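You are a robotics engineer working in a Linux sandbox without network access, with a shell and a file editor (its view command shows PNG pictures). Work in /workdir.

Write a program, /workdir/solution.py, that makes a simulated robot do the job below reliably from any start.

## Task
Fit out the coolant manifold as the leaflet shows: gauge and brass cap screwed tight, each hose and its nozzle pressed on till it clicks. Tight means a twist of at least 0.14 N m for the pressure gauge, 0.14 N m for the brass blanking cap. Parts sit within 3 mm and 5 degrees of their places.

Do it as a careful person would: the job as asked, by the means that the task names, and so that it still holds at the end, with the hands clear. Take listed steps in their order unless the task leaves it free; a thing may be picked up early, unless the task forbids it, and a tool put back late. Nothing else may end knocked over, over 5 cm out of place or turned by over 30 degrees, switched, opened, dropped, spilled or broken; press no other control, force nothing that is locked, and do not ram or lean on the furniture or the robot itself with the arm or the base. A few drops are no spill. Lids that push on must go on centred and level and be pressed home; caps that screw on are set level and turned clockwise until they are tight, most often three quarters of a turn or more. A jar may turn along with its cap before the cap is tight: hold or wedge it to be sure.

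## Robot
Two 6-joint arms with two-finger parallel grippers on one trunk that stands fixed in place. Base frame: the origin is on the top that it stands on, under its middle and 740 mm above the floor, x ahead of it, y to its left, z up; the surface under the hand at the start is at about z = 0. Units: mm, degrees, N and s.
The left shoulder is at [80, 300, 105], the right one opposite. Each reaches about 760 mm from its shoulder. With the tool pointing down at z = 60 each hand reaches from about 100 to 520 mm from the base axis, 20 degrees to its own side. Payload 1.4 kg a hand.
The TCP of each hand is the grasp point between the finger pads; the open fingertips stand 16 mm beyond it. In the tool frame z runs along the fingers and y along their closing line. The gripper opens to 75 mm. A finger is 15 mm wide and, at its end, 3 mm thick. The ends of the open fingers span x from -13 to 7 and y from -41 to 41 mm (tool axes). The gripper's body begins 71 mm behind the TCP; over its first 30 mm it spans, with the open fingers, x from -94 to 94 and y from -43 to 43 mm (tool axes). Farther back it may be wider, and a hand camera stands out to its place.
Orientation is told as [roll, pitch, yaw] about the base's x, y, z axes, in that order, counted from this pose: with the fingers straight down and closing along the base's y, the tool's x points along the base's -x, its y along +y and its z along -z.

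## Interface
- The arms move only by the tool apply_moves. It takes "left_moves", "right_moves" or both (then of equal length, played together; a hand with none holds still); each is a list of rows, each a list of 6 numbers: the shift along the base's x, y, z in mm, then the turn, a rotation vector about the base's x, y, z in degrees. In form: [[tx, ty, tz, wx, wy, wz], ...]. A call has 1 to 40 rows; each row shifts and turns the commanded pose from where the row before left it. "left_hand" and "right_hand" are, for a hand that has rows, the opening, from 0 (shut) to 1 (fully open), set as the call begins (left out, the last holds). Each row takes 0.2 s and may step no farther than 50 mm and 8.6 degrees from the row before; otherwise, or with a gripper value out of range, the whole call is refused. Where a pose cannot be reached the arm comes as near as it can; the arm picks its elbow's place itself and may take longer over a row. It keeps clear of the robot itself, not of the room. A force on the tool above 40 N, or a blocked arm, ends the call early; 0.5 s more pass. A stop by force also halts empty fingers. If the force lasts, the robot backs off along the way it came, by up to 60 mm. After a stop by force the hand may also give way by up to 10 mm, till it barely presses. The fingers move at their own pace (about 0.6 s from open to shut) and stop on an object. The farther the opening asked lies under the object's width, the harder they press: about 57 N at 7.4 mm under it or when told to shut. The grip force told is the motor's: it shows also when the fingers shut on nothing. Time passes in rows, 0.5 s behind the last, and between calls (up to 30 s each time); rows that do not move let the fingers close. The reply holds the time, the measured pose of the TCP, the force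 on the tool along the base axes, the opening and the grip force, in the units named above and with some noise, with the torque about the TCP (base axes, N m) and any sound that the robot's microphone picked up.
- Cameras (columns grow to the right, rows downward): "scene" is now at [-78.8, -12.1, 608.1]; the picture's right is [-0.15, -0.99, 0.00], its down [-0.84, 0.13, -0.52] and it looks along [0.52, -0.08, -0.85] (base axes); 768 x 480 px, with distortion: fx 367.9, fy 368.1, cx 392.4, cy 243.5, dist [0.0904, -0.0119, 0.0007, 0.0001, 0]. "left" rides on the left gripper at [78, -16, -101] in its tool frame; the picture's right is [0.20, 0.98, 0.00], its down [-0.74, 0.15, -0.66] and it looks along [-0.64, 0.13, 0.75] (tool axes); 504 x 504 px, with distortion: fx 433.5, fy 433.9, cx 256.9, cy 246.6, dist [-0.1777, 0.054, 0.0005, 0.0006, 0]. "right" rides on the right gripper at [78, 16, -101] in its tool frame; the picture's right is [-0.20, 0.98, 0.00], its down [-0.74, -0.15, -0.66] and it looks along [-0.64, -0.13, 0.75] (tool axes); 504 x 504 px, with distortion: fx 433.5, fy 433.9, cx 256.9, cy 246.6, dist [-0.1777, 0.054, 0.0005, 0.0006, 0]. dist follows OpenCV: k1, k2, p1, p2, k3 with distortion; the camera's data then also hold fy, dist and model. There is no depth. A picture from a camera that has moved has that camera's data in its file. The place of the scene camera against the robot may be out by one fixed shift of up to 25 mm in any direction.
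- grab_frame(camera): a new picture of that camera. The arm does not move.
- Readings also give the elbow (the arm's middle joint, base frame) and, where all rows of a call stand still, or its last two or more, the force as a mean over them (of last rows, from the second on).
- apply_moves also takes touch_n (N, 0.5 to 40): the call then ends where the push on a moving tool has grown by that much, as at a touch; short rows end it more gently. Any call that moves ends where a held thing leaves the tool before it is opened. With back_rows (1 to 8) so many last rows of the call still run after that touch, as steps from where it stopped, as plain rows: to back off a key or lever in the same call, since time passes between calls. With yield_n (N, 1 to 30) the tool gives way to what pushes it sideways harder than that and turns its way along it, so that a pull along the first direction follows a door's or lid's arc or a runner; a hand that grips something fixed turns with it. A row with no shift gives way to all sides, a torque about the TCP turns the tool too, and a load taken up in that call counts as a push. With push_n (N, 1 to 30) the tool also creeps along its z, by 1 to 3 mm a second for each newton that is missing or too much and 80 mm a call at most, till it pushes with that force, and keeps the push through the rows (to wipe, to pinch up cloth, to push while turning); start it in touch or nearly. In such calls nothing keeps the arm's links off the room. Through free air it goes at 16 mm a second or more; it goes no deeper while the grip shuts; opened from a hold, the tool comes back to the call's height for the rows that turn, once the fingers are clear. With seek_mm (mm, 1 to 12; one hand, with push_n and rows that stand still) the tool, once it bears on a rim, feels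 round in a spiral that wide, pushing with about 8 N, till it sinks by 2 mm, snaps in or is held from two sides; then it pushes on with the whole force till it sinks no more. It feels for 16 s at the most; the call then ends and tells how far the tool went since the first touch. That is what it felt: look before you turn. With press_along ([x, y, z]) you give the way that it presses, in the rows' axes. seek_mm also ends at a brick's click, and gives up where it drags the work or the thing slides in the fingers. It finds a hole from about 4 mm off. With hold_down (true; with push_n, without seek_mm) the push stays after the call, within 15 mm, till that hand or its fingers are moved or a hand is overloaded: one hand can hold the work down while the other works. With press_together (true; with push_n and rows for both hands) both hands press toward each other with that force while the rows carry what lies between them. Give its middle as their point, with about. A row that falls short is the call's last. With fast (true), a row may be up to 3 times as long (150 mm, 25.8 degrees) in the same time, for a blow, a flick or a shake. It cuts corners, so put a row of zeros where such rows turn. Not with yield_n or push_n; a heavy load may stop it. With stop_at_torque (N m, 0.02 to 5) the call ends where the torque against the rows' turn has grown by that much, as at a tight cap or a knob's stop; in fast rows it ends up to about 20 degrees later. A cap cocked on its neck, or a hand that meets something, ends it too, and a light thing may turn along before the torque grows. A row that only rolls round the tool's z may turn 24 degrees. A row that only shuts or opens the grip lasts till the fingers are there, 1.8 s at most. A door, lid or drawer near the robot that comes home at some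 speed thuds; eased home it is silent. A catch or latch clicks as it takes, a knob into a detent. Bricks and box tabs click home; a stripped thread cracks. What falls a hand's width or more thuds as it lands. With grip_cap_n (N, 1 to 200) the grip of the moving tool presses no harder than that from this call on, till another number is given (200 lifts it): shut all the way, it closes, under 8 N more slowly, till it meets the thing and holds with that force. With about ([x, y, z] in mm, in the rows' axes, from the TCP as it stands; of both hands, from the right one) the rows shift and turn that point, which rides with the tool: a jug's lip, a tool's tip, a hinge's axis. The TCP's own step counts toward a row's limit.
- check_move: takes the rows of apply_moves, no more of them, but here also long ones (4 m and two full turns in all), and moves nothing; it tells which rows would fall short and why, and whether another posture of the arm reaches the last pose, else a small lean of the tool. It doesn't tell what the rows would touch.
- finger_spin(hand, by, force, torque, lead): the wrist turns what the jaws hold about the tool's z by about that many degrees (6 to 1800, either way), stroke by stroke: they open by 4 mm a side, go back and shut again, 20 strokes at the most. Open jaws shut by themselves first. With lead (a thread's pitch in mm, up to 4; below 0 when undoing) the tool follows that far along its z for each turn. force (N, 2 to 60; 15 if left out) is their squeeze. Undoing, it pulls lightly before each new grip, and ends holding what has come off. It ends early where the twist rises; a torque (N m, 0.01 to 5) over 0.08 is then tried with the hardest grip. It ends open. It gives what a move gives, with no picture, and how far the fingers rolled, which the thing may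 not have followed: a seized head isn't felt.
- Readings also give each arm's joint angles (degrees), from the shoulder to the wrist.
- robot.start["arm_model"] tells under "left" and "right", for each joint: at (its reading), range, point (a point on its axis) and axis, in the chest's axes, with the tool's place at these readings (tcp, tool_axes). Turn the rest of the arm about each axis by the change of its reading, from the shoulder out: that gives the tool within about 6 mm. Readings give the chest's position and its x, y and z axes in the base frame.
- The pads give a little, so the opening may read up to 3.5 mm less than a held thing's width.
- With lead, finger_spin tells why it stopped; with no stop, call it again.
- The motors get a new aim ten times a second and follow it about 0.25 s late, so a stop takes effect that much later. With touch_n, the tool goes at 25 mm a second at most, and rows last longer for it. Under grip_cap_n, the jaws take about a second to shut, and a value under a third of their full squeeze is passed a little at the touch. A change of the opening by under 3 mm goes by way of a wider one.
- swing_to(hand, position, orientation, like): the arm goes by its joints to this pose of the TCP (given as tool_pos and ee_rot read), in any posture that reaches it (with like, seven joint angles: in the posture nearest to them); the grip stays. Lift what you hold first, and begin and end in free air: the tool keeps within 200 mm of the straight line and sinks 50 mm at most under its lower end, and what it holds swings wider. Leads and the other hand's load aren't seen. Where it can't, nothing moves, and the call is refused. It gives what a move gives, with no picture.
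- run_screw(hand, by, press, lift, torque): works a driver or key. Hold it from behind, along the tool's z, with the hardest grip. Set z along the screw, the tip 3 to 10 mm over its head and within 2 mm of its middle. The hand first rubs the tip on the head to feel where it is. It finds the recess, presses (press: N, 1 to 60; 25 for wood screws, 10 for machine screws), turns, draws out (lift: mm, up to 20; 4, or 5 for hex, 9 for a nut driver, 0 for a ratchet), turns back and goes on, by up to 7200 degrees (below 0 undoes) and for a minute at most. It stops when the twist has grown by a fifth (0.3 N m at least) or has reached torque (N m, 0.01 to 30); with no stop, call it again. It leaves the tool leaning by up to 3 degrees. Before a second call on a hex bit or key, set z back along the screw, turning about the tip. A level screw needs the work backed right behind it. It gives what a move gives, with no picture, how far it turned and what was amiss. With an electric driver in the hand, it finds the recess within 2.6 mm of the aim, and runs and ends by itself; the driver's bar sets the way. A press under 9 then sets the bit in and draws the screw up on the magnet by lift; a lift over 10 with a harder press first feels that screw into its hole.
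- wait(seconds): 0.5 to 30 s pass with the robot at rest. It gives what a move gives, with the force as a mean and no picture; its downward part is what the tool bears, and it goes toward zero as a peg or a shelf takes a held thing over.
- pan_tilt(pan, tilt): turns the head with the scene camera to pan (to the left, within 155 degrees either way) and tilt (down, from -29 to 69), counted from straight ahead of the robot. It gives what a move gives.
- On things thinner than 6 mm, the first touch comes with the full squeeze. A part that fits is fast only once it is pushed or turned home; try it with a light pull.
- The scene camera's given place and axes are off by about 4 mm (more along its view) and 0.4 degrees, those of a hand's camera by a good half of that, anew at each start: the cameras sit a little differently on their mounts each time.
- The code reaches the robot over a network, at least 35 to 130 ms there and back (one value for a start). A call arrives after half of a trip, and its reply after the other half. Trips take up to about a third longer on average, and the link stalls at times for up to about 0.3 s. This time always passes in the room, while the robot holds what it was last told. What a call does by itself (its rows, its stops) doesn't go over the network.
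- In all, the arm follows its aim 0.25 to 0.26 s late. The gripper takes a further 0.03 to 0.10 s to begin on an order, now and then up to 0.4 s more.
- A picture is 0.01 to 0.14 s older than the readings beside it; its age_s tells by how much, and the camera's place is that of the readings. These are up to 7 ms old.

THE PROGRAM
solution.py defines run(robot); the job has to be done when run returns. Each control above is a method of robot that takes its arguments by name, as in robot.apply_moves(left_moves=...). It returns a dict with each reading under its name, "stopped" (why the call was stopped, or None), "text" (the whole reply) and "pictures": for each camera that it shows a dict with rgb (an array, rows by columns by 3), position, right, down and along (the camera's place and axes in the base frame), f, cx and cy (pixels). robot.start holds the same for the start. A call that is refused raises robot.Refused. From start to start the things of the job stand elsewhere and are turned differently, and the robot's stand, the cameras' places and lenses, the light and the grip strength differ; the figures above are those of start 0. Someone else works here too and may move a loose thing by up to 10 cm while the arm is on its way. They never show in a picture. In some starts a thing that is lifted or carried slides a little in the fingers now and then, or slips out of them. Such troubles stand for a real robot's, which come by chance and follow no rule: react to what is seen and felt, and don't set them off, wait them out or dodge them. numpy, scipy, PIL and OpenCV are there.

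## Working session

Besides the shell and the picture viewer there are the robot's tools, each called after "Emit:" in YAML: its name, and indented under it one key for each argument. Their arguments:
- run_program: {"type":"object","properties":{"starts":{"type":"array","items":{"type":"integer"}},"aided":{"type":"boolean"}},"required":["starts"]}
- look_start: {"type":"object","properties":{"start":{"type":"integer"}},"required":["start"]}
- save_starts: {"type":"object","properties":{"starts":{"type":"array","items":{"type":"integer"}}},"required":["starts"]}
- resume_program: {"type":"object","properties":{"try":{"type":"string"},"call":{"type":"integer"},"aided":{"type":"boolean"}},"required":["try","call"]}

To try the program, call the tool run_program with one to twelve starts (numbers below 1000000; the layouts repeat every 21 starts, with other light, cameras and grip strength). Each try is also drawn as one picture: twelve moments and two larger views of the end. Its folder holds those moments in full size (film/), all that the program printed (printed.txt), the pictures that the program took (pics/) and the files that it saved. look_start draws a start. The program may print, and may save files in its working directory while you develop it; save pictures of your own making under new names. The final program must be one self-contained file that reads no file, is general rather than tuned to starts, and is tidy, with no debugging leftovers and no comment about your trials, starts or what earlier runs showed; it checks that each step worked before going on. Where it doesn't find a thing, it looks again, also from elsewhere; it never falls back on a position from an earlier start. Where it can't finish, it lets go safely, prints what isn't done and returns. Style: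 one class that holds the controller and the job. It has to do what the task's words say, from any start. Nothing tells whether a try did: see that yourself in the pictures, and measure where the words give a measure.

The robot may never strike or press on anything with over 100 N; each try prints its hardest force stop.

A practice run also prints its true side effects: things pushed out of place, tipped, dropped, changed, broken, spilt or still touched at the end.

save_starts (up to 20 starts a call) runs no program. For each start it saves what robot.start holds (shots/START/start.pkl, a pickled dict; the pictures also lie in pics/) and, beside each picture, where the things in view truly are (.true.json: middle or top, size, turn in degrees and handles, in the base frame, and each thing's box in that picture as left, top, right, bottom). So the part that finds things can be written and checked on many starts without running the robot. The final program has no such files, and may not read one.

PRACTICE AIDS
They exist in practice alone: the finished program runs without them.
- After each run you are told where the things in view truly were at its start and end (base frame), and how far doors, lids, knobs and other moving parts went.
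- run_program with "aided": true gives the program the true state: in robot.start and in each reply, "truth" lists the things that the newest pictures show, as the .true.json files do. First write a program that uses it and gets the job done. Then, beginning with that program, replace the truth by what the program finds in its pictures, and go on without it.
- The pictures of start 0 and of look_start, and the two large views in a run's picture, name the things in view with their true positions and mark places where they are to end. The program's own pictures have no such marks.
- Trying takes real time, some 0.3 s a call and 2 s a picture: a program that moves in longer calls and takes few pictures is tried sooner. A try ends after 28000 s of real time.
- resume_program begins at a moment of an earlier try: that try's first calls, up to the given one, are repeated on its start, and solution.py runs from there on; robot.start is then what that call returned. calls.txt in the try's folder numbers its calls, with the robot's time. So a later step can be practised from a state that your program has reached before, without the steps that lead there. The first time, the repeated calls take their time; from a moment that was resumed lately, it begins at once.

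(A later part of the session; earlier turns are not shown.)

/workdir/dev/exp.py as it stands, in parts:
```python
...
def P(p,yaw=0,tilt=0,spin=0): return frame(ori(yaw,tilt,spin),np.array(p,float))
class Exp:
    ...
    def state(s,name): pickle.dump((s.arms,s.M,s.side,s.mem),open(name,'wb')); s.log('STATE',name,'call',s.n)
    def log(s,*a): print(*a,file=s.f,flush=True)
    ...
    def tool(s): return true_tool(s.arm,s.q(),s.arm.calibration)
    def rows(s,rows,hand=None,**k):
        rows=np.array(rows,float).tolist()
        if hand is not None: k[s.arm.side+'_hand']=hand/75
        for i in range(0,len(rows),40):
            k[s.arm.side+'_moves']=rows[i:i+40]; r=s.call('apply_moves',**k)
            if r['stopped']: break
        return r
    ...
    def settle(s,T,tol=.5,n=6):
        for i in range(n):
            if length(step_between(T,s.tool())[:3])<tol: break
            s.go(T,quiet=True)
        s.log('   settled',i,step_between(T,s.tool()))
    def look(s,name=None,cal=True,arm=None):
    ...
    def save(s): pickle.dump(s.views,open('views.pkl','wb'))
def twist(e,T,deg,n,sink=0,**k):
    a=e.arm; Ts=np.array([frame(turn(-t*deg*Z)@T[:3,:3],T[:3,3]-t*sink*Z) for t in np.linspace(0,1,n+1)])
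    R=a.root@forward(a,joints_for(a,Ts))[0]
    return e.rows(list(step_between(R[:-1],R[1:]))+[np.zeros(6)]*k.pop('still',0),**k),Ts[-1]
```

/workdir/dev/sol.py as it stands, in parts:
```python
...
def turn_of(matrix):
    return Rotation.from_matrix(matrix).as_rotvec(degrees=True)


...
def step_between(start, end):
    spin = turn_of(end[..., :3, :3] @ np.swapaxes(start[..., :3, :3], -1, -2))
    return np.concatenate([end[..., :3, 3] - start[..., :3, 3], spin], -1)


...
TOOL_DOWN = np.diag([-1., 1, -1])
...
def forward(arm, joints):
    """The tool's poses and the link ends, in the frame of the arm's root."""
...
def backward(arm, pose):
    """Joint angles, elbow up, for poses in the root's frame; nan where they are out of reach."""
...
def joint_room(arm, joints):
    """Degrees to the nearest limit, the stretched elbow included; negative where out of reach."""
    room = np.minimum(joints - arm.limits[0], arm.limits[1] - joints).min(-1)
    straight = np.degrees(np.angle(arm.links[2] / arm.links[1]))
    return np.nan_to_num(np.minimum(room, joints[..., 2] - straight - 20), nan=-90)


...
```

Emit:
resume_program:
  try: "005_start0"
  call: 10
  aided: true

```text
start 0: the program ran to its end; ended at 217 s after 154 calls; force stops 0; side effects: coolant gauge is still touched; picture: runs/015_start0/film.png
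truly, at the start (base frame, mm): pressure gauge middle [188.0, -225.0, 17.0], turned 12.0 degrees; brass blanking cap middle [420.0, -483.0, 8.0], turned -177.0 degrees; long coolant hose middle [432.0, 16.0, 63.0], turned -67.0 degrees; medium coolant hose middle [383.0, -5.0, 49.0], turned -67.0 degrees; short coolant hose middle [399.0, -161.0, 25.0], turned 22.0 degrees; needle nozzle middle [420.0, -353.0, 20.0], turned 165.0 degrees; shower nozzle middle [306.0, -199.0, 16.0], turned 20.0 degrees; wide nozzle middle [198.0, -289.0, 14.0], turned 86.0 degrees; yellow collet middle [419.0, 182.0, 23.0], turned -90.0 degrees; blue collet middle [363.0, 182.0, 23.0], turned -90.0 degrees; blue collet middle [307.0, 182.0, 23.0], turned -90.0 degrees; knurled collet nut middle [255.0, 289.0, 11.0], turned -90.0 degrees; nozzle peg board middle [340.0, -425.0, 9.0], turned -90.0 degrees; ball stylus middle [419.0, 128.0, 47.0], turned -90.0 degrees; spot drill middle [363.0, 128.0, 43.0], turned -90.0 degrees; collet block middle [335.0, 155.0, 9.0], turned -90.0 degrees
truly, at the end (base frame, mm): pressure gauge middle [340.0, -120.0, 52.0], turned 163.0 degrees; brass blanking cap middle [420.0, -483.0, 8.0], turned -177.0 degrees; long coolant hose middle [432.0, 16.0, 63.0], turned -67.0 degrees; medium coolant hose middle [383.0, -5.0, 49.0], turned -67.0 degrees; short coolant hose middle [399.0, -161.0, 25.0], turned 22.0 degrees; needle nozzle middle [420.0, -353.0, 20.0], turned 165.0 degrees; shower nozzle middle [306.0, -199.0, 16.0], turned 20.0 degrees; wide nozzle middle [198.0, -289.0, 14.0], turned 86.0 degrees; hose peg board middle [358.0, -15.0, 9.0], turned -67.0 degrees; yellow collet middle [419.0, 182.0, 23.0], turned -90.0 degrees; blue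 collet middle [363.0, 182.0, 23.0], turned -90.0 degrees; blue collet middle [307.0, 182.0, 23.0], turned -90.0 degrees; knurled collet nut middle [255.0, 289.0, 11.0], turned -90.0 degrees; ball stylus middle [419.0, 128.0, 47.0], turned -90.0 degrees; spot drill middle [363.0, 128.0, 43.0], turned -90.0 degrees; knurled collet nut middle [255.0, 363.0, 11.0], turned -90.0 degrees
```

```bash
cd /workdir; cut -c1-300 runs/015_start0/log.txt | grep -v ' look'| sed 's/apply_moves//'
```

```text
[-151.3   -4.8    0. ]
3  24.9 p [-151.4   -2.5   86.6] r [ 0.4 -0.4 95.1] F [-0.1, 0.4, 0.2] M [-0.03, -0.02, -0.01] o 56.1 0.1  
     miss [-0.1  2.3  1.6  0.5  0.1  0.1]
[-151.3   -4.8    0. ]
     fit pressure gauge 60 1.0 [-150.5   -5.2    1.2] [-0. -0.]
     fit pressure gauge 60 1.0 [-150.3   -4.7    1. ] [0. 0.]
   settled 5 [-0.1 -1.1 -0.1 -0.2  0.2 -0.2]
14  33.2 p [-149.9   -5.1   36.1] r [-0.3 -0.4 95.1] F [0.9, 0.6, 0.0] M [-0.02, 0.0, 0.0] o 38.7 57.0  
     fit pressure gauge 60 1.0 [-148.6   -4.9    2. ] [-0.2  0.7]
     fit pressure gauge 60 1.0 [-138.5   -2.2   54.1] [-0.   1.2]
[ 0.3  0.3 34.2]
   settled 5 [-0.5  0.8  0.5  0.  -0.   0.1]
      f [ -0.3 101.2  46. ] 0 37.0 tool [ -0.4 101.2  81.7] [-0.02, 0.03, 0.02] [-1.5, -1.9, -0.8] 38.7 []
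STATE s2.pkl call 26
27  45.7 p [  1.1 100.5  73.4] r [ -0.5   0.  120.1] F [1.3, -0.7, 4.5] M [0.3, -0.21, 0.02] o 38.7 57.2  
      g [  0.7 100.2  38. ] 0 37.0 tool [  1.1 100.5  73.4] [0.3, -0.21, 0.02] [1.3, -0.7, 4.5] 38.7 []
      0_0 [  0.7 100.2  38. ] 0 -47.0 tool [-0.6 99.4 72.7] [0.22, 0.33, 0.05] [0.7, -1.6, 4.4] 38.7 []
      0_1 [  0.7 100.2  37. ] 0 -132.0 tool [  0.2 101.2  72.5] [-0.07, -0.15, 0.07] [0.0, 0.4, 3.5] 38.7 []
   settled 2 [ 0.5  0.4 -0.2  0.  -0.1  0.1]
      1 [  0.7 100.2  38. ] 0 -73.0 tool [  0.7 100.2  70.1] [0.19, -0.17, -0.02] [0.7, -1.4, -0.6] 38.9 []
      1_0 [  0.7 100.2  37. ] 0 -157.0 tool [-0.8 99.6 69.6] [0.15, -0.02, 0.0] [-0.2, -2.3, -1.1] 38.8 []
      1_1 [  0.7 100.2  37. ] 0 119.0 tool [  0.2 101.2  69.4] [0.6, -0.23, -0.02] [2.2, -0.7, -0.1] 38.9 []
   settled 4 [-0.1  0.1 -0.1 -0.   0.   0.3]
      2 [  0.7 100.2  37. ] 0 169.0 tool [  0.8 100.   69.5] [-0.05, 0.08, -0.04] [0.6, 0.7, 0.4] 38.5 []
      2_0 [  0.7 100.2  37. ] 0 84.0 tool [-0.5 99.6 69.2] [0.16, 0.25, 0.04] [-1.2, -1.9, 0.5] 38.5 []
      2_1 [  0.7 100.2  37. ] 0 -1.0 tool [  0.  101.   68.9] [0.53, -0.15, -0.01] [1.7, -1.6, 1.5] 38.5 []
   settled 3 [ 0.7 -0.2  0.  -0.1 -0.   0.1]
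      3 [  0.7 100.2  37. ] 0 56.0 tool [ 1.1 99.8 68.9] [0.0, -0.08, 0.03] [-0.5, -0.5, 0.0] 38.8 []
      3_0 [  0.7 100.2  37. ] 0 -28.0 tool [-0.2 99.8 68.4] [0.28, 0.45, 0.03] [0.1, -2.0, -0.6] 38.8 []
      3_1 [  0.7 100.2  36. ] 0 -113.0 tool [  0.3 101.   68.3] [0.21, 0.02, 0.02] [2.4, -0.4, 0.7] 38.8 []
   settled 5 [ 0.4  0.2  1.  -0.   0.   0. ]
      4 [  0.7 100.2  36. ] 0 -50.0 tool [ 1.  99.7 69.1] [0.0, -0.01, 0.0] [-0.5, -0.6, -0.6] 38.5 []
      4_0 [  0.7 100.2  36. ] 0 -134.0 tool [-0.3 99.5 68.6] [-0.02, 0.24, 0.05] [1.6, 1.0, 2.4] 38.5 []
      4_1 [  0.7 100.2  36. ] 0 141.0 tool [ -0.3 101.3  68.2] [0.09, -0.06, 0.1] [1.7, 0.4, 3.8] 38.5 []
   settled 5 [-0.3  0.  -0.2  0.1  0.1  0.1]
      5 [  0.7 100.2  36. ] 0 -148.0 tool [  0.4 100.5  67.8] [0.01, 0.03, -0.01] [0.5, 0.6, 0.1] 38.3 []
      5_0 [  0.7 100.2  36. ] 0 128.0 tool [ -0.3 100.1  67.2] [0.13, 0.37, 0.03] [1.0, -0.2, 0.7] 38.3 []
      5_1 [  0.7 100.2  35. ] 0 43.0 tool [ -0.1 101.2  66.9] [0.2, 0.12, 0.06] [1.6, -1.5, 1.1] 38.3 []
   settled 3 [-0.2 -0.  -0.6 -0.   0.   0.2]
      6 [  0.7 100.2  36. ] 0 123.0 tool [  0.3 100.1  66.1] [0.03, 0.03, -0.02] [0.4, 0.2, -0.3] 38.6 []
      6_0 [  0.7 100.2  35. ] 0 39.0 tool [ -1.3 100.2  65.8] [0.34, 0.11, 0.05] [-2.2, -2.8, -0.2] 38.6 []
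      6_1 [  0.7 100.2  35. ] 0 -46.0 tool [ -0.3 101.6  65.3] [0.59, -0.34, 0.02] [-0.6, -1.3, 0.9] 38.6 []
   settled 2 [ 0.3  0.4 -0.5  0.2  0.2  0.2]
      7 [  0.7 100.2  35. ] 0 15.0 tool [  0.7 100.1  64.2] [-0.03, 0.0, -0.03] [-0.2, 0.1, -0.5] 38.8 []
      7_0 [  0.7 100.2  35. ] 0 -69.0 tool [ -0.1 100.2  63.7] [0.18, 0.19, 0.05] [-0.1, -0.1, 0.6] 38.8 []
      7_1 [  0.7 100.2  35. ] 0 -153.0 tool [ -0.  100.9  63.6] [0.78, -0.69, 0.03] [-1.1, -2.4, -1.2] 38.8 []
STATE s3.pkl call 114
      t0 [  0.7 100.2  35. ] 0 -157.0 tool [ -0.  101.   63.5] [0.19, 0.08, 0.06] [1.9, -0.2, 0.9] 38.8 []
      t1 [  0.7 100.2  35. ] 0 -160.0 tool [ -0.1 101.1  63.2] [0.54, -0.32, 0.02] [-0.9, -1.7, -0.1] 38.8 []
      t2 [  0.7 100.2  35. ] 0 -163.0 tool [ -0.1 101.1  63.2] [0.26, -0.15, -0.05] [1.3, -2.1, -0.3] 38.8 []
      t3 [  0.7 100.2  35. ] 0 -166.0 tool [  0.1 101.1  63.1] [0.42, -0.28, 0.04] [-0.5, -1.4, 0.2] 38.8 []
      t4 [  0.7 100.2  35. ] 0 -169.0 tool [  0.1 101.2  63.4] [0.44, -0.41, 0.03] [-0.9, -0.9, 0.6] 38.8 []
      t5 [  0.7 100.2  35. ] 0 -172.0 tool [ -0.2 100.8  62.9] [0.14, -0.08, 0.0] [0.2, -0.2, -0.1] 38.8 []
      t6 [  0.7 100.2  35. ] 0 -175.0 tool [ -0.4 100.6  62.7] [0.28, -0.11, 0.04] [0.6, -1.7, 0.2] 38.8 []
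      t7 [  0.7 100.2  35. ] 0 -178.0 tool [ -0.1 100.3  62.6] [0.11, -0.01, 0.03] [1.5, -1.1, -0.3] 38.8 []
      t8 [  0.7 100.2  35. ] 0 179.0 tool [ -0.1 100.3  62.5] [0.2, -0.25, 0.06] [-0.2, -0.7, -0.1] 38.8 []
      t9 [  0.7 100.2  35. ] 0 177.0 tool [ -0.3 100.4  62.5] [0.34, -0.63, -0.01] [-1.7, -0.7, 1.0] 38.8 []
      t10 [  0.7 100.2  35. ] 0 174.0 tool [ -0.4 100.5  62.4] [0.26, -0.73, -0.04] [-1.8, -0.8, -0.3] 38.8 []
      t11 [  0.7 100.2  35. ] 0 171.0 tool [ 0.  99.9 62.5] [-0.06, -0.38, 0.01] [1.1, 1.0, 1.5] 38.8 []
      t12 [  0.7 100.2  35. ] 0 168.0 tool [ -0.3 100.4  62.6] [0.06, -0.39, 0.02] [1.1, -0.4, -0.1] 38.8 []
      t13 [  0.7 100.2  35. ] 0 164.0 tool [ -0.2 100.3  62.4] [0.05, -0.13, 0.0] [0.4, 0.1, 0.4] 38.8 []
      t14 [  0.7 100.2  35. ] 0 163.0 tool [ -0.1 100.1  62.5] [-0.14, 0.11, 0.0] [0.9, 1.7, -0.2] 38.8 []
      t15 [  0.7 100.2  35. ] 0 163.0 tool [ 0.3 99.6 62.5] [-0.07, -0.01, 0.0] [-0.1, 1.0, -0.5] 38.8 []
      t16 [  0.7 100.2  35. ] 0 163.0 tool [ 0.4 99.5 62.6] [-0.06, -0.04, -0.02] [0.2, 1.0, -0.2] 38.8 []
      t17 [  0.7 100.2  35. ] 0 163.0 tool [ 0.5 99.5 62.6] [-0.08, -0.07, -0.06] [0.1, 1.5, 0.2] 38.8 []
      t18 [  0.7 100.2  35. ] 0 163.0 tool [ 0.5 99.5 62.6] [-0.06, -0.09, 0.01] [-0.6, 1.9, 0.2] 38.8 []
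      t19 [  0.7 100.2  35. ] 0 163.0 tool [ 0.6 99.4 62.6] [-0.13, -0.09, -0.02] [-0.1, 2.0, 0.4] 38.8 []
```

```bash
cd /workdir; cat > solution.py <<'E'
import sys; sys.path.insert(0,'/workdir/dev')
from exp import *
def run(robot):
    e=Exp(robot,'/workdir/runs/015_start0/s2.pkl'); O=np.zeros(6); N='pressure gauge'; T=e.mem['T']
    def see(k): 
        v=e.look(k); t=e.truth[N]; e.log('     ',k,(np.array(t['centre'])-[339.3,-220.2,17])[2],t['yaw'],'tool',e.tool()[:3,3],turn_of(e.tool()[:3,:3]@TOOL_DOWN)[2].round(1),e.last['right_moment'],e.last['right_contact_force'],e.last['right_opening'],[l for l in e.last['text'].split('\n') if 'heard' in l])
    e.rows([O]*12,push_n=5); see('g')
    for i in range(9):
        if i:
            e.rows([O],hand=54,quiet=True); twist(e,T,-150,20,quiet=True)
            T=P([0.5,100,71-.6*i],120,0); e.settle(T,1); e.rows([O],hand=0,quiet=True); see(f'{i}')
        r,T=twist(e,T,150,22,.6,stop_at_torque=.12,quiet=True,**(dict(push_n=4) if i==0 else {})); see(f'{i}_')
        if r['stopped']: e.log(r['stopped']); break
    e.state('s3.pkl'); T=e.tool()
    for j in range(25): 
        r,T=twist(e,T,3,1,still=2,quiet=True); see(f't{j}')
        if 'heard' in r['text']: break
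    e.save()
E
```

```text
(no output)
```

Emit:
resume_program:
  try: "015_start0"
  call: 36
  aided: true

```text
start 0: the program ran to its end; ended at 199 s after 120 calls; force stops 0; side effects: coolant gauge is still touched; picture: runs/016_start0/film.png
truly, at the start (base frame, mm): pressure gauge middle [188.0, -225.0, 17.0], turned 12.0 degrees; brass blanking cap middle [420.0, -483.0, 8.0], turned -177.0 degrees; long coolant hose middle [432.0, 16.0, 63.0], turned -67.0 degrees; medium coolant hose middle [383.0, -5.0, 49.0], turned -67.0 degrees; short coolant hose middle [399.0, -161.0, 25.0], turned 22.0 degrees; needle nozzle middle [420.0, -353.0, 20.0], turned 165.0 degrees; shower nozzle middle [306.0, -199.0, 16.0], turned 20.0 degrees; wide nozzle middle [198.0, -289.0, 14.0], turned 86.0 degrees; yellow collet middle [419.0, 182.0, 23.0], turned -90.0 degrees; blue collet middle [363.0, 182.0, 23.0], turned -90.0 degrees; blue collet middle [307.0, 182.0, 23.0], turned -90.0 degrees; knurled collet nut middle [255.0, 289.0, 11.0], turned -90.0 degrees; nozzle peg board middle [340.0, -425.0, 9.0], turned -90.0 degrees; ball stylus middle [419.0, 128.0, 47.0], turned -90.0 degrees; spot drill middle [363.0, 128.0, 43.0], turned -90.0 degrees; collet block middle [335.0, 155.0, 9.0], turned -90.0 degrees
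truly, at the end (base frame, mm): pressure gauge middle [340.0, -120.0, 51.0], turned 38.0 degrees; long coolant hose middle [432.0, 16.0, 63.0], turned -67.0 degrees; medium coolant hose middle [383.0, -5.0, 49.0], turned -67.0 degrees; short coolant hose middle [399.0, -161.0, 25.0], turned 22.0 degrees; needle nozzle middle [420.0, -353.0, 20.0], turned 165.0 degrees; shower nozzle middle [306.0, -199.0, 16.0], turned 20.0 degrees; wide nozzle middle [198.0, -289.0, 14.0], turned 86.0 degrees; hose peg board middle [358.0, -15.0, 9.0], turned -67.0 degrees; yellow collet middle [419.0, 182.0, 23.0], turned -90.0 degrees; blue collet middle [363.0, 182.0, 23.0], turned -90.0 degrees; blue collet middle [307.0, 182.0, 23.0], turned -90.0 degrees; knurled collet nut middle [255.0, 289.0, 11.0], turned -90.0 degrees; ball stylus middle [419.0, 128.0, 47.0], turned -90.0 degrees; spot drill middle [363.0, 128.0, 43.0], turned -90.0 degrees; knurled collet nut middle [255.0, 363.0, 11.0], turned -90.0 degrees; collet block middle [335.0, 155.0, 9.0], turned -90.0 degrees
```

```bash
cd /workdir; cut -c1-300 runs/016_start0/log.txt | grep -v ' look\|settled'| sed 's/apply_moves//'
```

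```text
1  45.7 p [ 1.6 99.4 73.1] r [ -0.8  -0.1 120.2] F [1.4, 1.3, 5.4] M [0.02, 0.2, -0.01] o 38.5 57.1  
      g 38.0 38.0 tool [ 1.6 99.4 73.1] 120.2 [0.02, 0.2, -0.01] [1.4, 1.3, 5.4] 38.5 []
      0_ 37.0 -111.0 tool [ -1.2 101.4  72.2] -28.9 [0.12, -0.39, 0.06] [-2.6, -0.3, 2.8] 38.5 []
      1 37.0 -111.0 tool [  0.2 100.5  70.4] 120.2 [-0.05, 0.1, 0.02] [-0.6, -0.6, -0.7] 38.8 []
      1_ 37.0 100.0 tool [ -0.1 100.6  69.4] -29.3 [0.73, -0.41, 0.04] [0.1, -0.6, 0.7] 38.8 []
      2 37.0 100.0 tool [  0.4 100.3  69.8] 120.2 [0.05, -0.05, 0.0] [-0.4, 0.2, 0.6] 38.8 []
      2_ 36.0 -48.0 tool [ -1.1 101.8  69.1] -27.7 [0.99, -0.57, 0.03] [-2.4, -3.1, -1.7] 38.8 []
      3 36.0 -48.0 tool [ 0.2 99.9 69. ] 120.1 [-0.01, -0.03, 0.03] [0.2, -0.2, -0.8] 38.7 []
      3_ 36.0 162.0 tool [ -1.  100.7  68.3] -29.9 [0.03, 0.04, 0.06] [-2.2, -0.5, -1.1] 38.7 []
      4 36.0 162.0 tool [ 0.4 99.7 66.6] 120.1 [0.02, -0.03, -0.01] [-0.2, 0.5, -1.3] 38.7 []
      4_ 35.0 13.0 tool [ -0.1 100.8  66. ] -29.6 [0.16, 0.26, 0.07] [3.1, 1.5, 2.6] 38.7 []
      5 35.0 13.0 tool [ 0.3 99.7 68.1] 119.9 [0.01, 0.02, 0.01] [-0.8, 0.2, -0.3] 38.9 []
      5_ 35.0 -136.0 tool [ -0.2 100.3  67.3] -29.6 [0.23, 0.16, 0.03] [1.8, -0.1, 2.0] 38.8 []
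      6 35.0 -136.0 tool [ -0.3 100.3  67.8] 120.5 [-0.1, 0.3, 0.05] [1.6, 0.1, -0.4] 38.6 []
      6_ 34.0 74.0 tool [ -0.4 100.7  67.4] -29.7 [-0.1, 0.49, 0.04] [4.4, 2.0, 2.2] 38.6 []
      7 34.0 74.0 tool [ -0.3 100.3  67.1] 120.2 [-0.17, 0.21, -0.05] [0.5, 0.5, -0.7] 38.6 []
      7_ 34.0 55.0 tool [ -0.5 100.4  67.3] 101.4 [0.07, -0.03, -0.09] [0.4, 0.6, 0.6] 38.6 []
stopped in row 4 (right hand): the torque grew by the amount asked; the commanded pose is now the measured one
STATE s3.pkl call 70
      t0 34.0 54.0 tool [ -0.3 100.   67.2] 100.2 [0.02, 0.28, 0.15] [-0.2, -0.8, -0.7] 38.6 []
      t1 34.0 51.0 tool [-0.3 99.6 67. ] 97.1 [0.11, -0.12, 0.16] [-0.6, -1.0, -0.3] 38.6 []
      t2 34.0 49.0 tool [-0.4 99.4 67. ] 94.6 [0.07, 0.05, 0.2] [-0.5, -0.4, -0.4] 38.6 []
      t3 34.0 46.0 tool [-0.4 99.3 67. ] 91.7 [0.23, -0.21, 0.21] [-1.5, -1.6, -1.4] 38.6 []
      t4 34.0 43.0 tool [-0.4 99.5 67. ] 88.9 [0.2, -0.15, 0.23] [-1.6, -1.2, -0.1] 38.6 []
      t5 34.0 41.0 tool [-0.1 99.4 67. ] 86.2 [0.01, 0.42, 0.26] [0.6, -1.2, 0.1] 38.6 []
      t6 34.0 38.0 tool [-0.3 99.4 66.9] 83.3 [-0.06, 0.13, 0.43] [0.2, -0.5, 0.0] 38.6 []
      t7 34.0 38.0 tool [-0.1 99.4 67. ] 83.0 [0.0, 0.02, 0.69] [0.0, 0.2, -0.8] 38.6 []
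      t8 34.0 38.0 tool [-0.4 99.9 66.9] 81.7 [0.0, -0.23, 0.98] [-2.3, -1.9, -1.2] 38.6 []
      t9 34.0 38.0 tool [ -0.5 100.5  67. ] 79.8 [0.02, 0.11, 1.09] [-0.2, -1.2, 0.1] 38.6 []
      t10 34.0 38.0 tool [ -0.3 101.   66.7] 78.0 [-0.04, 0.05, 1.28] [-0.7, -0.9, -0.2] 38.6 []
      t11 34.0 38.0 tool [ -0.3 100.2  67. ] 74.5 [-0.03, 0.22, 1.17] [0.2, -1.9, -0.2] 38.6 []
      t12 34.0 38.0 tool [-0.7 98.9 67. ] 70.7 [-0.02, 0.32, 1.06] [1.5, -1.5, -0.2] 38.7 []
      t13 34.0 38.0 tool [-1.3 97.8 67.2] 66.0 [-0.09, -0.05, 0.86] [1.2, 0.1, 0.6] 38.6 []
      t14 34.0 38.0 tool [-1.4 97.6 67.1] 64.0 [0.01, 0.13, 1.0] [0.2, -1.3, 0.3] 38.6 []
      t15 34.0 38.0 tool [-1.3 98.1 67.1] 62.4 [-0.09, 0.2, 1.09] [0.4, 0.0, 0.1] 38.6 []
      t16 34.0 38.0 tool [-1.5 97.9 67. ] 60.1 [-0.03, 0.26, 1.25] [-0.2, -1.0, -1.0] 38.7 []
      t17 34.0 38.0 tool [-2.1 97.6 66.9] 56.9 [-0.02, 0.14, 1.21] [-0.8, -0.5, -0.3] 39.0 []
      t18 34.0 38.0 tool [-3.5 95.8 66.5] 51.1 [0.17, 0.26, 0.7] [0.5, -2.6, 0.2] 39.0 []
      t19 34.0 38.0 tool [-3.3 96.1 66.8] 48.1 [0.2, 0.43, 0.79] [0.9, -2.2, 0.0] 39.2 []
      t20 34.0 38.0 tool [-3.1 96.4 66.8] 46.1 [0.03, 0.32, 0.99] [0.8, 0.6, 0.4] 39.1 []
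      t21 34.0 38.0 tool [-3.1 96.6 66.7] 44.2 [0.08, 0.31, 1.11] [0.0, -0.6, -0.6] 39.1 []
      t22 34.0 38.0 tool [-3.4 96.6 66.7] 42.2 [0.09, 0.32, 1.31] [-0.2, -1.6, -0.3] 39.0 []
      t23 34.0 38.0 tool [-2.9 97.2 66.6] 38.4 [0.08, 0.24, 1.08] [-0.5, -0.6, -0.4] 39.0 []
      t24 34.0 38.0 tool [-4.6 96.7 66.6] 33.7 [-0.09, 0.04, 0.91] [-1.7, -0.8, -1.6] 38.9 []
```

```bash
cd /workdir; ls runs | tail -3; cat > solution.py <<'E'
import sys; sys.path.insert(0,'/workdir/dev')
from exp import *
def run(robot):
    e=Exp(robot); a=e.arm; out=[]; rng=np.random.default_rng(1)
    e.log(a.limits,a.links,a.hand)
    q0=e.q(); hub=np.array([0,0,80,40,0,0.])
    def rows(qs):
        T=a.root@forward(a,np.array(qs))[0]; return step_between(T[:-1],T[1:]).tolist()
    e.rows(rows(np.linspace(q0,hub,14))+[[0]*6]*2,hand=35); q0=e.q()
    while len(out)<260:
        r,h=rng.uniform(60,230),np.radians(rng.uniform(-60,110))
        T=P([r*np.cos(h),r*np.sin(h),rng.uniform(15,110)-64],rng.uniform(-180,180),rng.uniform(-25,50))
        q=backward(a,T)
        if joint_room(a,q)<3: continue
        qs=np.linspace(q0,q,31); t=time.time()
        try: r=robot.check_move(right_moves=rows(qs))
        except robot.Refused as x: e.log('refused',x); continue
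        out.append((qs,r))
        if len(out)<9: e.log(q,{k:v for k,v in r.items() if k!='truth'},time.time()-t)
    pickle.dump((e.arms,out),open('cm.pkl','wb'))
E
python3 - <<'E'
import pickle,numpy as np
np.set_printoptions(precision=2,suppress=True)
for st in (0,14,18,17):
    L=pickle.load(open(f'/workdir/runs/004_start{st}/log.pkl','rb'))
    def walk(x):
        if isinstance(x,dict):
            if 'right_contact_force' in x: yield x
            else:
                for v in x.values(): yield from walk(v)
        elif isinstance(x,(list,tuple)):
            for v in x: yield from walk(v)
    R=list(walk(L)); s='left' if st==17 else 'right'
    F=np.array([r[s+'_contact_force']+r[s+'_moment'] for r in R]); print(st,len(F),F.std(0),abs(F).max(0))
E
```

```text
014_start0
015_start0
016_start0
0 38 [1.27 0.82 1.05 0.03 0.03 0.03] [3.   1.7  2.3  0.08 0.08 0.06]
14 38 [1.5  0.87 1.07 0.03 0.03 0.03] [2.9  2.5  2.1  0.06 0.06 0.06]
18 38 [1.22 0.77 0.98 0.03 0.03 0.03] [2.7  2.1  1.8  0.08 0.08 0.07]
17 38 [1.24 0.89 0.99 0.03 0.03 0.03] [2.1  2.4  2.3  0.05 0.09 0.07]
```

Emit:
run_program:
  starts: [0]
  aided: true

```text
start 0: the program ran to its end; ended at 15 s after 261 calls; force stops 1, the hardest at 40 N; side effects: none; picture: runs/017_start0/film.png
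truly, at the start (base frame, mm): pressure gauge middle [188.0, -225.0, 17.0], turned 12.0 degrees; brass blanking cap middle [420.0, -483.0, 8.0], turned -177.0 degrees; long coolant hose middle [432.0, 16.0, 63.0], turned -67.0 degrees; medium coolant hose middle [383.0, -5.0, 49.0], turned -67.0 degrees; short coolant hose middle [399.0, -161.0, 25.0], turned 22.0 degrees; needle nozzle middle [420.0, -353.0, 20.0], turned 165.0 degrees; shower nozzle middle [306.0, -199.0, 16.0], turned 20.0 degrees; wide nozzle middle [198.0, -289.0, 14.0], turned 86.0 degrees; yellow collet middle [419.0, 182.0, 23.0], turned -90.0 degrees; blue collet middle [363.0, 182.0, 23.0], turned -90.0 degrees; blue collet middle [307.0, 182.0, 23.0], turned -90.0 degrees; knurled collet nut middle [255.0, 289.0, 11.0], turned -90.0 degrees; nozzle peg board middle [340.0, -425.0, 9.0], turned -90.0 degrees; ball stylus middle [419.0, 128.0, 47.0], turned -90.0 degrees; spot drill middle [363.0, 128.0, 43.0], turned -90.0 degrees; collet block middle [335.0, 155.0, 9.0], turned -90.0 degrees
truly, at the end (base frame, mm): pressure gauge middle [188.0, -225.0, 17.0], turned 12.0 degrees; brass blanking cap middle [420.0, -483.0, 8.0], turned -177.0 degrees; long coolant hose middle [432.0, 16.0, 63.0], turned -67.0 degrees; medium coolant hose middle [383.0, -5.0, 49.0], turned -67.0 degrees; short coolant hose middle [399.0, -161.0, 25.0], turned 22.0 degrees; shower nozzle middle [306.0, -199.0, 16.0], turned 20.0 degrees; wide nozzle middle [198.0, -289.0, 14.0], turned 86.0 degrees; nozzle peg board middle [340.0, -425.0, 9.0], turned -90.0 degrees; yellow collet middle [419.0, 182.0, 23.0], turned -90.0 degrees; blue collet middle [363.0, 182.0, 23.0], turned -90.0 degrees; blue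 collet middle [307.0, 182.0, 23.0], turned -90.0 degrees; knurled collet nut middle [255.0, 289.0, 11.0], turned -90.0 degrees; ball stylus middle [419.0, 128.0, 47.0], turned -90.0 degrees; spot drill middle [363.0, 128.0, 43.0], turned -90.0 degrees; collet block middle [335.0, 155.0, 9.0], turned -90.0 degrees; knurled collet nut middle [255.0, 363.0, 11.0], turned -90.0 degrees
```

```bash
cd /workdir; cut -c1-700 runs/017_start0/log.txt | head -16
```

```text
[[-148.  -88.  -88.  -88.  -88. -118.]
 [ 173.  118.   85.   88.   88.  118.]] [ 20.  +40.9j  -0. +264.j  245.1 +60.j   74.   +0.j ] [ 44.1   0.1 166.3]
1 apply_moves 2.1 p [-84.5 -90.7  22.9] r [ 0.1 14.6 -0.1] F [-0.7, 0.6, 0.8] M [0.04, 0.0, 0.01] o 35.3 0.0 stopped in row 8 (right hand): the force on the tool passed its limit at 40 N (the readings are from after the stop); the commanded pose is now the measured one ['stops so far: 1, the hardest at 40 N', 'stopped in row 8 (right hand): the force on the tool passed its limit at 40 N (the readings are from after the stop); the commanded pose is now the measured one']
[115.4 -17.1  51.7  56.6  -1.2 -46.1] {'stopped': None, 'text': 'every row is in reach', 'every row is in reach': '', 'pictures': {}} 0.09385514259338379
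[53.2 -4.5 43.7 69.9 13.  33.1] {'stopped': None, 'text': "right hand would fall short: row 29, 30 (row 29: the arm would meet the robot's body; short by 4.0 mm and 0.0 degrees; no clear posture reaches the last pose from here)", 'right hand would fall short': "row 29, 30 (row 29: the arm would meet the robot's body; short by 4.0 mm and 0.0 degrees; no clear posture reaches the last pose from here)", 'pictures': {}} 0.13231110572814941
[ 44.8 -10.6  42.8  59.   -1.9 -59. ] {'stopped': None, 'text': 'every row is in reach', 'every row is in reach': '', 'pictures': {}} 0.09821319580078125
[-56.6 -20.5  48.8  65.1   4.1  50. ] {'stopped': None, 'text': 'every row is in reach', 'every row is in reach': '', 'pictures': {}} 0.08771443367004395
[-41.4  14.3  19.   75.   -9.  -25.3] {'stopped': None, 'text': 'every row is in reach', 'every row is in reach': '', 'pictures': {}} 0.08809638023376465
[ 84.    1.   37.9  60.7  -4.5 -24.5] {'stopped': None, 'text': 'every row is in reach', 'every row is in reach': '', 'pictures': {}} 0.09625506401062012
[ 92.5 -46.9  47.7  81.5   7.1 -42.6] {'stopped': None, 'text': "right hand would fall short: row 27, 28, 29, 30 (row 27: the arm would meet the robot's body; short by 5.0 mm and 5.0 degrees; no clear posture reaches the last pose from here)", 'right hand would fall short': "row 27, 28, 29, 30 (row 27: the arm would meet the robot's body; short by 5.0 mm and 5.0 degrees; no clear posture reaches the last pose from here)", 'pictures': {}} 0.24847817420959473
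[ 29.3 -49.   47.6  80.8 -16.   55.6] {'stopped': None, 'text': "right hand would fall short: row 29 (row 29: the arm would meet the robot's body; short by 4.0 mm and 2.0 degrees; no clear posture reaches the last pose from here)", 'right hand would fall short': "row 29 (row 29: the arm would meet the robot's body; short by 4.0 mm and 2.0 degrees; no clear posture reaches the last pose from here)", 'pictures': {}} 0.11782503128051758
```

```bash
cd /workdir; ls; ls dev dev/src; wc -l dev/src/*.py dev/*.py; cat dev/src/a_head.py dev/src/b_geom.py
```

```text
dev
pics
runs
shots
solution.py
start0
tmp
dev:
__pycache__
ba0.py
build.sh
cam.py
col.py
drv.py
exp.py
h1.py
h2.py
kin.py
man0.py
mont.py
ov.py
show.py
sol.py
src
t1.py
t10.py
t2.py
t3.py
t4.py
t5.py
t6.py
t7.py
t8.py
t9.py
vis.py

dev/src:
a_head.py
b_geom.py
c_things.py
d_vision.py
   15 dev/src/a_head.py
  193 dev/src/b_geom.py
   30 dev/src/c_things.py
  238 dev/src/d_vision.py
   32 dev/ba0.py
   17 dev/cam.py
   11 dev/col.py
   38 dev/drv.py
   76 dev/exp.py
   16 dev/h1.py
   17 dev/h2.py
   32 dev/kin.py
   22 dev/man0.py
   12 dev/mont.py
   20 dev/ov.py
   13 dev/show.py
  476 dev/sol.py
   13 dev/t1.py
   22 dev/t10.py
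   33 dev/t2.py
   49 dev/t3.py
   12 dev/t4.py
   18 dev/t5.py
   11 dev/t6.py
   16 dev/t7.py
   48 dev/t8.py
    9 dev/t9.py
  109 dev/vis.py
 1598 total
"""Fits out the coolant manifold: gauge, blanking cap, three hoses and their nozzles.

All places are kept in the manifold's frame (mm, degrees): origin on the bench under its middle,
x towards its back, y towards the gauge end, z up. The joint readings are too coarse for the fits,
so every hand picture that shows the manifold also refines a calibration of that arm.
"""
from types import SimpleNamespace as Bag

import cv2
import numpy as np
from scipy import ndimage
from scipy.spatial.transform import Rotation

X, Y, Z = np.eye(3)


# ---------------------------------------------------------------- geometry

def length(v):
    return np.linalg.norm(v, axis=-1)


def unit(v):
    return v / np.maximum(length(v)[..., None], 1e-9)


def turn(vector):
    """Rotation matrices of rotation vectors in degrees."""
    return Rotation.from_rotvec(vector, degrees=True).as_matrix()


def turn_of(matrix):
    return Rotation.from_matrix(matrix).as_rotvec(degrees=True)


def angle_between(a, b):
    return np.degrees(np.arccos(np.clip((unit(a) * unit(b)).sum(-1), -1, 1)))


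def swing(a, b):
    """The smallest rotation that takes the direction a to b."""
    axis = np.cross(a, b)
    return turn(unit(axis if length(axis) > 1e-9 else np.cross(a, [0.6, 0.8, 0])) * angle_between(a, b))


def frame(rotation=np.eye(3), position=np.zeros(3)):
    """4 x 4 poses of rotations and positions, which are broadcast together."""
    pose = np.zeros(np.broadcast_shapes(np.shape(rotation)[:-2], np.shape(position)[:-1]) + (4, 4))
    pose[..., :3, :3], pose[..., :3, 3], pose[..., 3, 3] = rotation, position, 1
    return pose


def inverse(pose):
    return np.linalg.inv(pose)


def carry(pose, points):
    return np.asarray(points, float) @ np.swapaxes(pose[..., :3, :3], -1, -2) + pose[..., None, :3, 3]


def shifted(pose, shift):
    return frame(pose[..., :3, :3], pose[..., :3, 3] + shift)


def nudged(pose, step):
    """The pose shifted by step[:3] and turned about its own origin by step[3:]."""
    return frame(turn(step[..., 3:]) @ pose[..., :3, :3], pose[..., :3, 3] + step[..., :3])


def step_between(start, end):
    spin = turn_of(end[..., :3, :3] @ np.swapaxes(start[..., :3, :3], -1, -2))
    return np.concatenate([end[..., :3, 3] - start[..., :3, 3], spin], -1)


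def circle(count):
    angle = np.arange(count) * 2 * np.pi / count
    return np.c_[np.cos(angle), np.sin(angle), np.zeros(count)]


def ramp(value, zero, one):
    return np.clip((value - zero) / (one - zero), 0, 1)


# ---------------------------------------------------------------- kinematics

JOINTS = [0, 1, 3, 4, 5, 6]
STRETCHED = np.array([0., 0, 90, 0, 90, 0])
STRETCHED_AXES = np.array([Z, Y, Y, Y, Z, X])
STRETCHED_TOOL = np.array([-Z, Y, X]).T
TOOL_DOWN = np.diag([-1., 1, -1])

# An arm's calibration: shift of its foot, joint offsets, sag of the pitch joints, camera mount.
FOOT, OFFSETS, SAG, MOUNT = slice(0, 3), slice(3, 9), slice(9, 12), slice(12, 18)
CALIBRATION_MEAN = np.zeros(18)
CALIBRATION_SPREAD = np.r_[15, 15, 1.5, 1.2, 1.5, 2, 3, 2, 3, .5, .5, .5, 2, 2, 2, .25, .25, .25]
PICTURE_SPREAD = np.r_[.4, .4, .4, .15, .15, .15]


def read_pose(reply, side):
    rotation = Rotation.from_euler("xyz", reply[side + "_ee_rot"], degrees=True).as_matrix()
    return frame(rotation @ TOOL_DOWN, reply[side + "_tool_pos"])


def read_camera(picture):
    u, _, v = np.linalg.svd(np.array([picture["right"], picture["down"], picture["along"]], float).T)
    return frame(u @ v, picture["position"])


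def make_arm(start, side):
    """Link lengths and limits from the robot's own model, with angles counted from the stretched pose."""
    model = start["arm_model"][side]
    at, limits, axes = (np.array(model[key], float)[JOINTS] for key in ("at", "range", "axis"))
    points = np.vstack([np.array(model["point"])[JOINTS], model["tcp"]]) + start["chest position"]
    for i in range(6):
        rotation = turn(unit(axes[i]) * (STRETCHED[i] - at[i]))
        points[i + 1:] = (points[i + 1:] - points[i]) @ rotation.T + points[i]
        axes[i + 1:] = axes[i + 1:] @ rotation.T
    sign = np.sign((axes * STRETCHED_AXES).sum(1))
    links = np.diff(points[:4, 0] + 1j * points[:4, 2])
    return Bag(side=side, root=frame(position=points[0]), links=np.r_[links, points[4, 0] - points[3, 0]],
               hand=(points[6] - [points[4, 0], *points[5, 1:]]) @ STRETCHED_TOOL,
               limits=np.sort((limits.T - STRETCHED) * sign, axis=0),
               mount=inverse(read_pose(start, side)) @ read_camera(start["pictures"][side]),
               calibration=CALIBRATION_MEAN.copy(), doubt=np.diag(CALIBRATION_SPREAD ** 2), sights=[])


def link_ends(arm, joints):
    """Shoulder, elbow, wrist and swivel in the arm's upright plane, as reach + i * height."""
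    pitch = np.cumsum(joints[..., :4] * [0, 1, 1, 1], -1)
    return np.cumsum(arm.links * np.exp(-1j * np.radians(pitch)), -1)


def forward(arm, joints):
    """The tool's poses and the link ends, in the frame of the arm's root."""
    ends, heading = link_ends(arm, joints), np.radians(joints[..., :1])
    points = np.stack([ends.real * np.cos(heading), ends.real * np.sin(heading), ends.imag], -1)
    rotation = (turn(joints[..., :1] * Z) @ turn(joints[..., 1:4].sum(-1, keepdims=True) * Y)
                @ turn(joints[..., 4:5] * Z) @ turn(joints[..., 5:] * X) @ STRETCHED_TOOL)
    return frame(rotation, points[..., 3, :] + rotation @ arm.hand), points


def backward(arm, pose):
    """Joint angles, elbow up, for poses in the root's frame; nan where they are out of reach."""
    swivel = pose[..., :3, 3] - pose[..., :3, :3] @ arm.hand
    heading = np.degrees(np.arctan2(swivel[..., 1], swivel[..., 0]))
    wrist = turn(-heading[..., None] * Z) @ pose[..., :3, :3] @ STRETCHED_TOOL.T
    pitch = np.arctan2(-wrist[..., 2, 0], wrist[..., 0, 0])
    pitch = np.where(pitch < -np.pi / 2, pitch + 2 * np.pi, pitch)
    shoulder, upper, fore, last = arm.links
    span = length(swivel[..., :2]) + 1j * swivel[..., 2] - shoulder - last * np.exp(-1j * pitch)
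    cosine = (abs(span) ** 2 - abs(upper) ** 2 - abs(fore) ** 2) / (2 * abs(upper) * abs(fore))
    elbow = np.arccos(np.where(abs(cosine) < 1, cosine, np.nan)) + np.angle(fore / upper)
    lean = np.angle((upper + fore * np.exp(-1j * elbow)) * np.conj(span))
    return np.degrees(np.stack([np.radians(heading), lean, elbow, pitch - lean - elbow,
                                np.arcsin(np.clip(wrist[..., 1, 0], -1, 1)),
                                np.arctan2(-wrist[..., 1, 2], wrist[..., 1, 1])], -1))


def joint_error(arm, joints, calibration):
    """True less read joint angles: fixed offsets, and a sag that grows with each joint's lever."""
    reach = link_ends(arm, joints).real
    lever = (reach[..., 3:] - reach[..., :3]) / 300 - [1, 1, 0]
    error = np.zeros_like(joints) + calibration[OFFSETS]
    error[..., 1:4] += calibration[SAG] * lever
    return error


def true_tool(arm, read_joints, calibration):
    tool = forward(arm, read_joints + joint_error(arm, read_joints, calibration))[0]
    return shifted(arm.stand @ tool, calibration[FOOT])


def true_mount(arm, calibration):
    return nudged(arm.mount, calibration[MOUNT])


def joints_for(arm, pose):
    """The joint readings at which the tool truly has these poses."""
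    joints = backward(arm, inverse(arm.stand) @ shifted(pose, -arm.calibration[FOOT]))
    return joints - joint_error(arm, joints - arm.calibration[OFFSETS], arm.calibration)


def joint_room(arm, joints):
    """Degrees to the nearest limit, the stretched elbow included; negative where out of reach."""
    room = np.minimum(joints - arm.limits[0], arm.limits[1] - joints).min(-1)
    straight = np.degrees(np.angle(arm.links[2] / arm.links[1]))
    return np.nan_to_num(np.minimum(room, joints[..., 2] - straight - 20), nan=-90)


def camera_slopes(arm, read_joints, calibration):
    """The hand camera's poses, and how they change with each value of the calibration."""
    poses = [true_tool(arm, read_joints, tried) @ true_mount(arm, tried)
             for tried in calibration + .01 * np.eye(19, 18, -1)]
    return poses[0], np.stack([step_between(poses[0], pose) / .01 for pose in poses[1:]], -1)


def calibrate(arm, rounds):
    """Robust least squares over all sights of the manifold."""
    joints, seen, trust = (np.array(column) for column in zip(*arm.sights))
    for i in range(rounds):
        poses, slopes = camera_slopes(arm, joints, arm.calibration)
        miss = step_between(poses, seen)
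        badness = np.einsum("ni,nij,nj->n", miss, trust, miss)
        weighted = slopes.transpose(0, 2, 1) @ trust / (1 + badness * (i > 0) / 30)[:, None, None]
        arm.doubt = np.linalg.inv((weighted @ slopes).sum(0) + np.diag(CALIBRATION_SPREAD ** -2))
        pull = (CALIBRATION_MEAN - arm.calibration) / CALIBRATION_SPREAD ** 2
        arm.calibration = arm.calibration + arm.doubt @ (np.einsum("nij,nj->i", weighted, miss) + pull)
```

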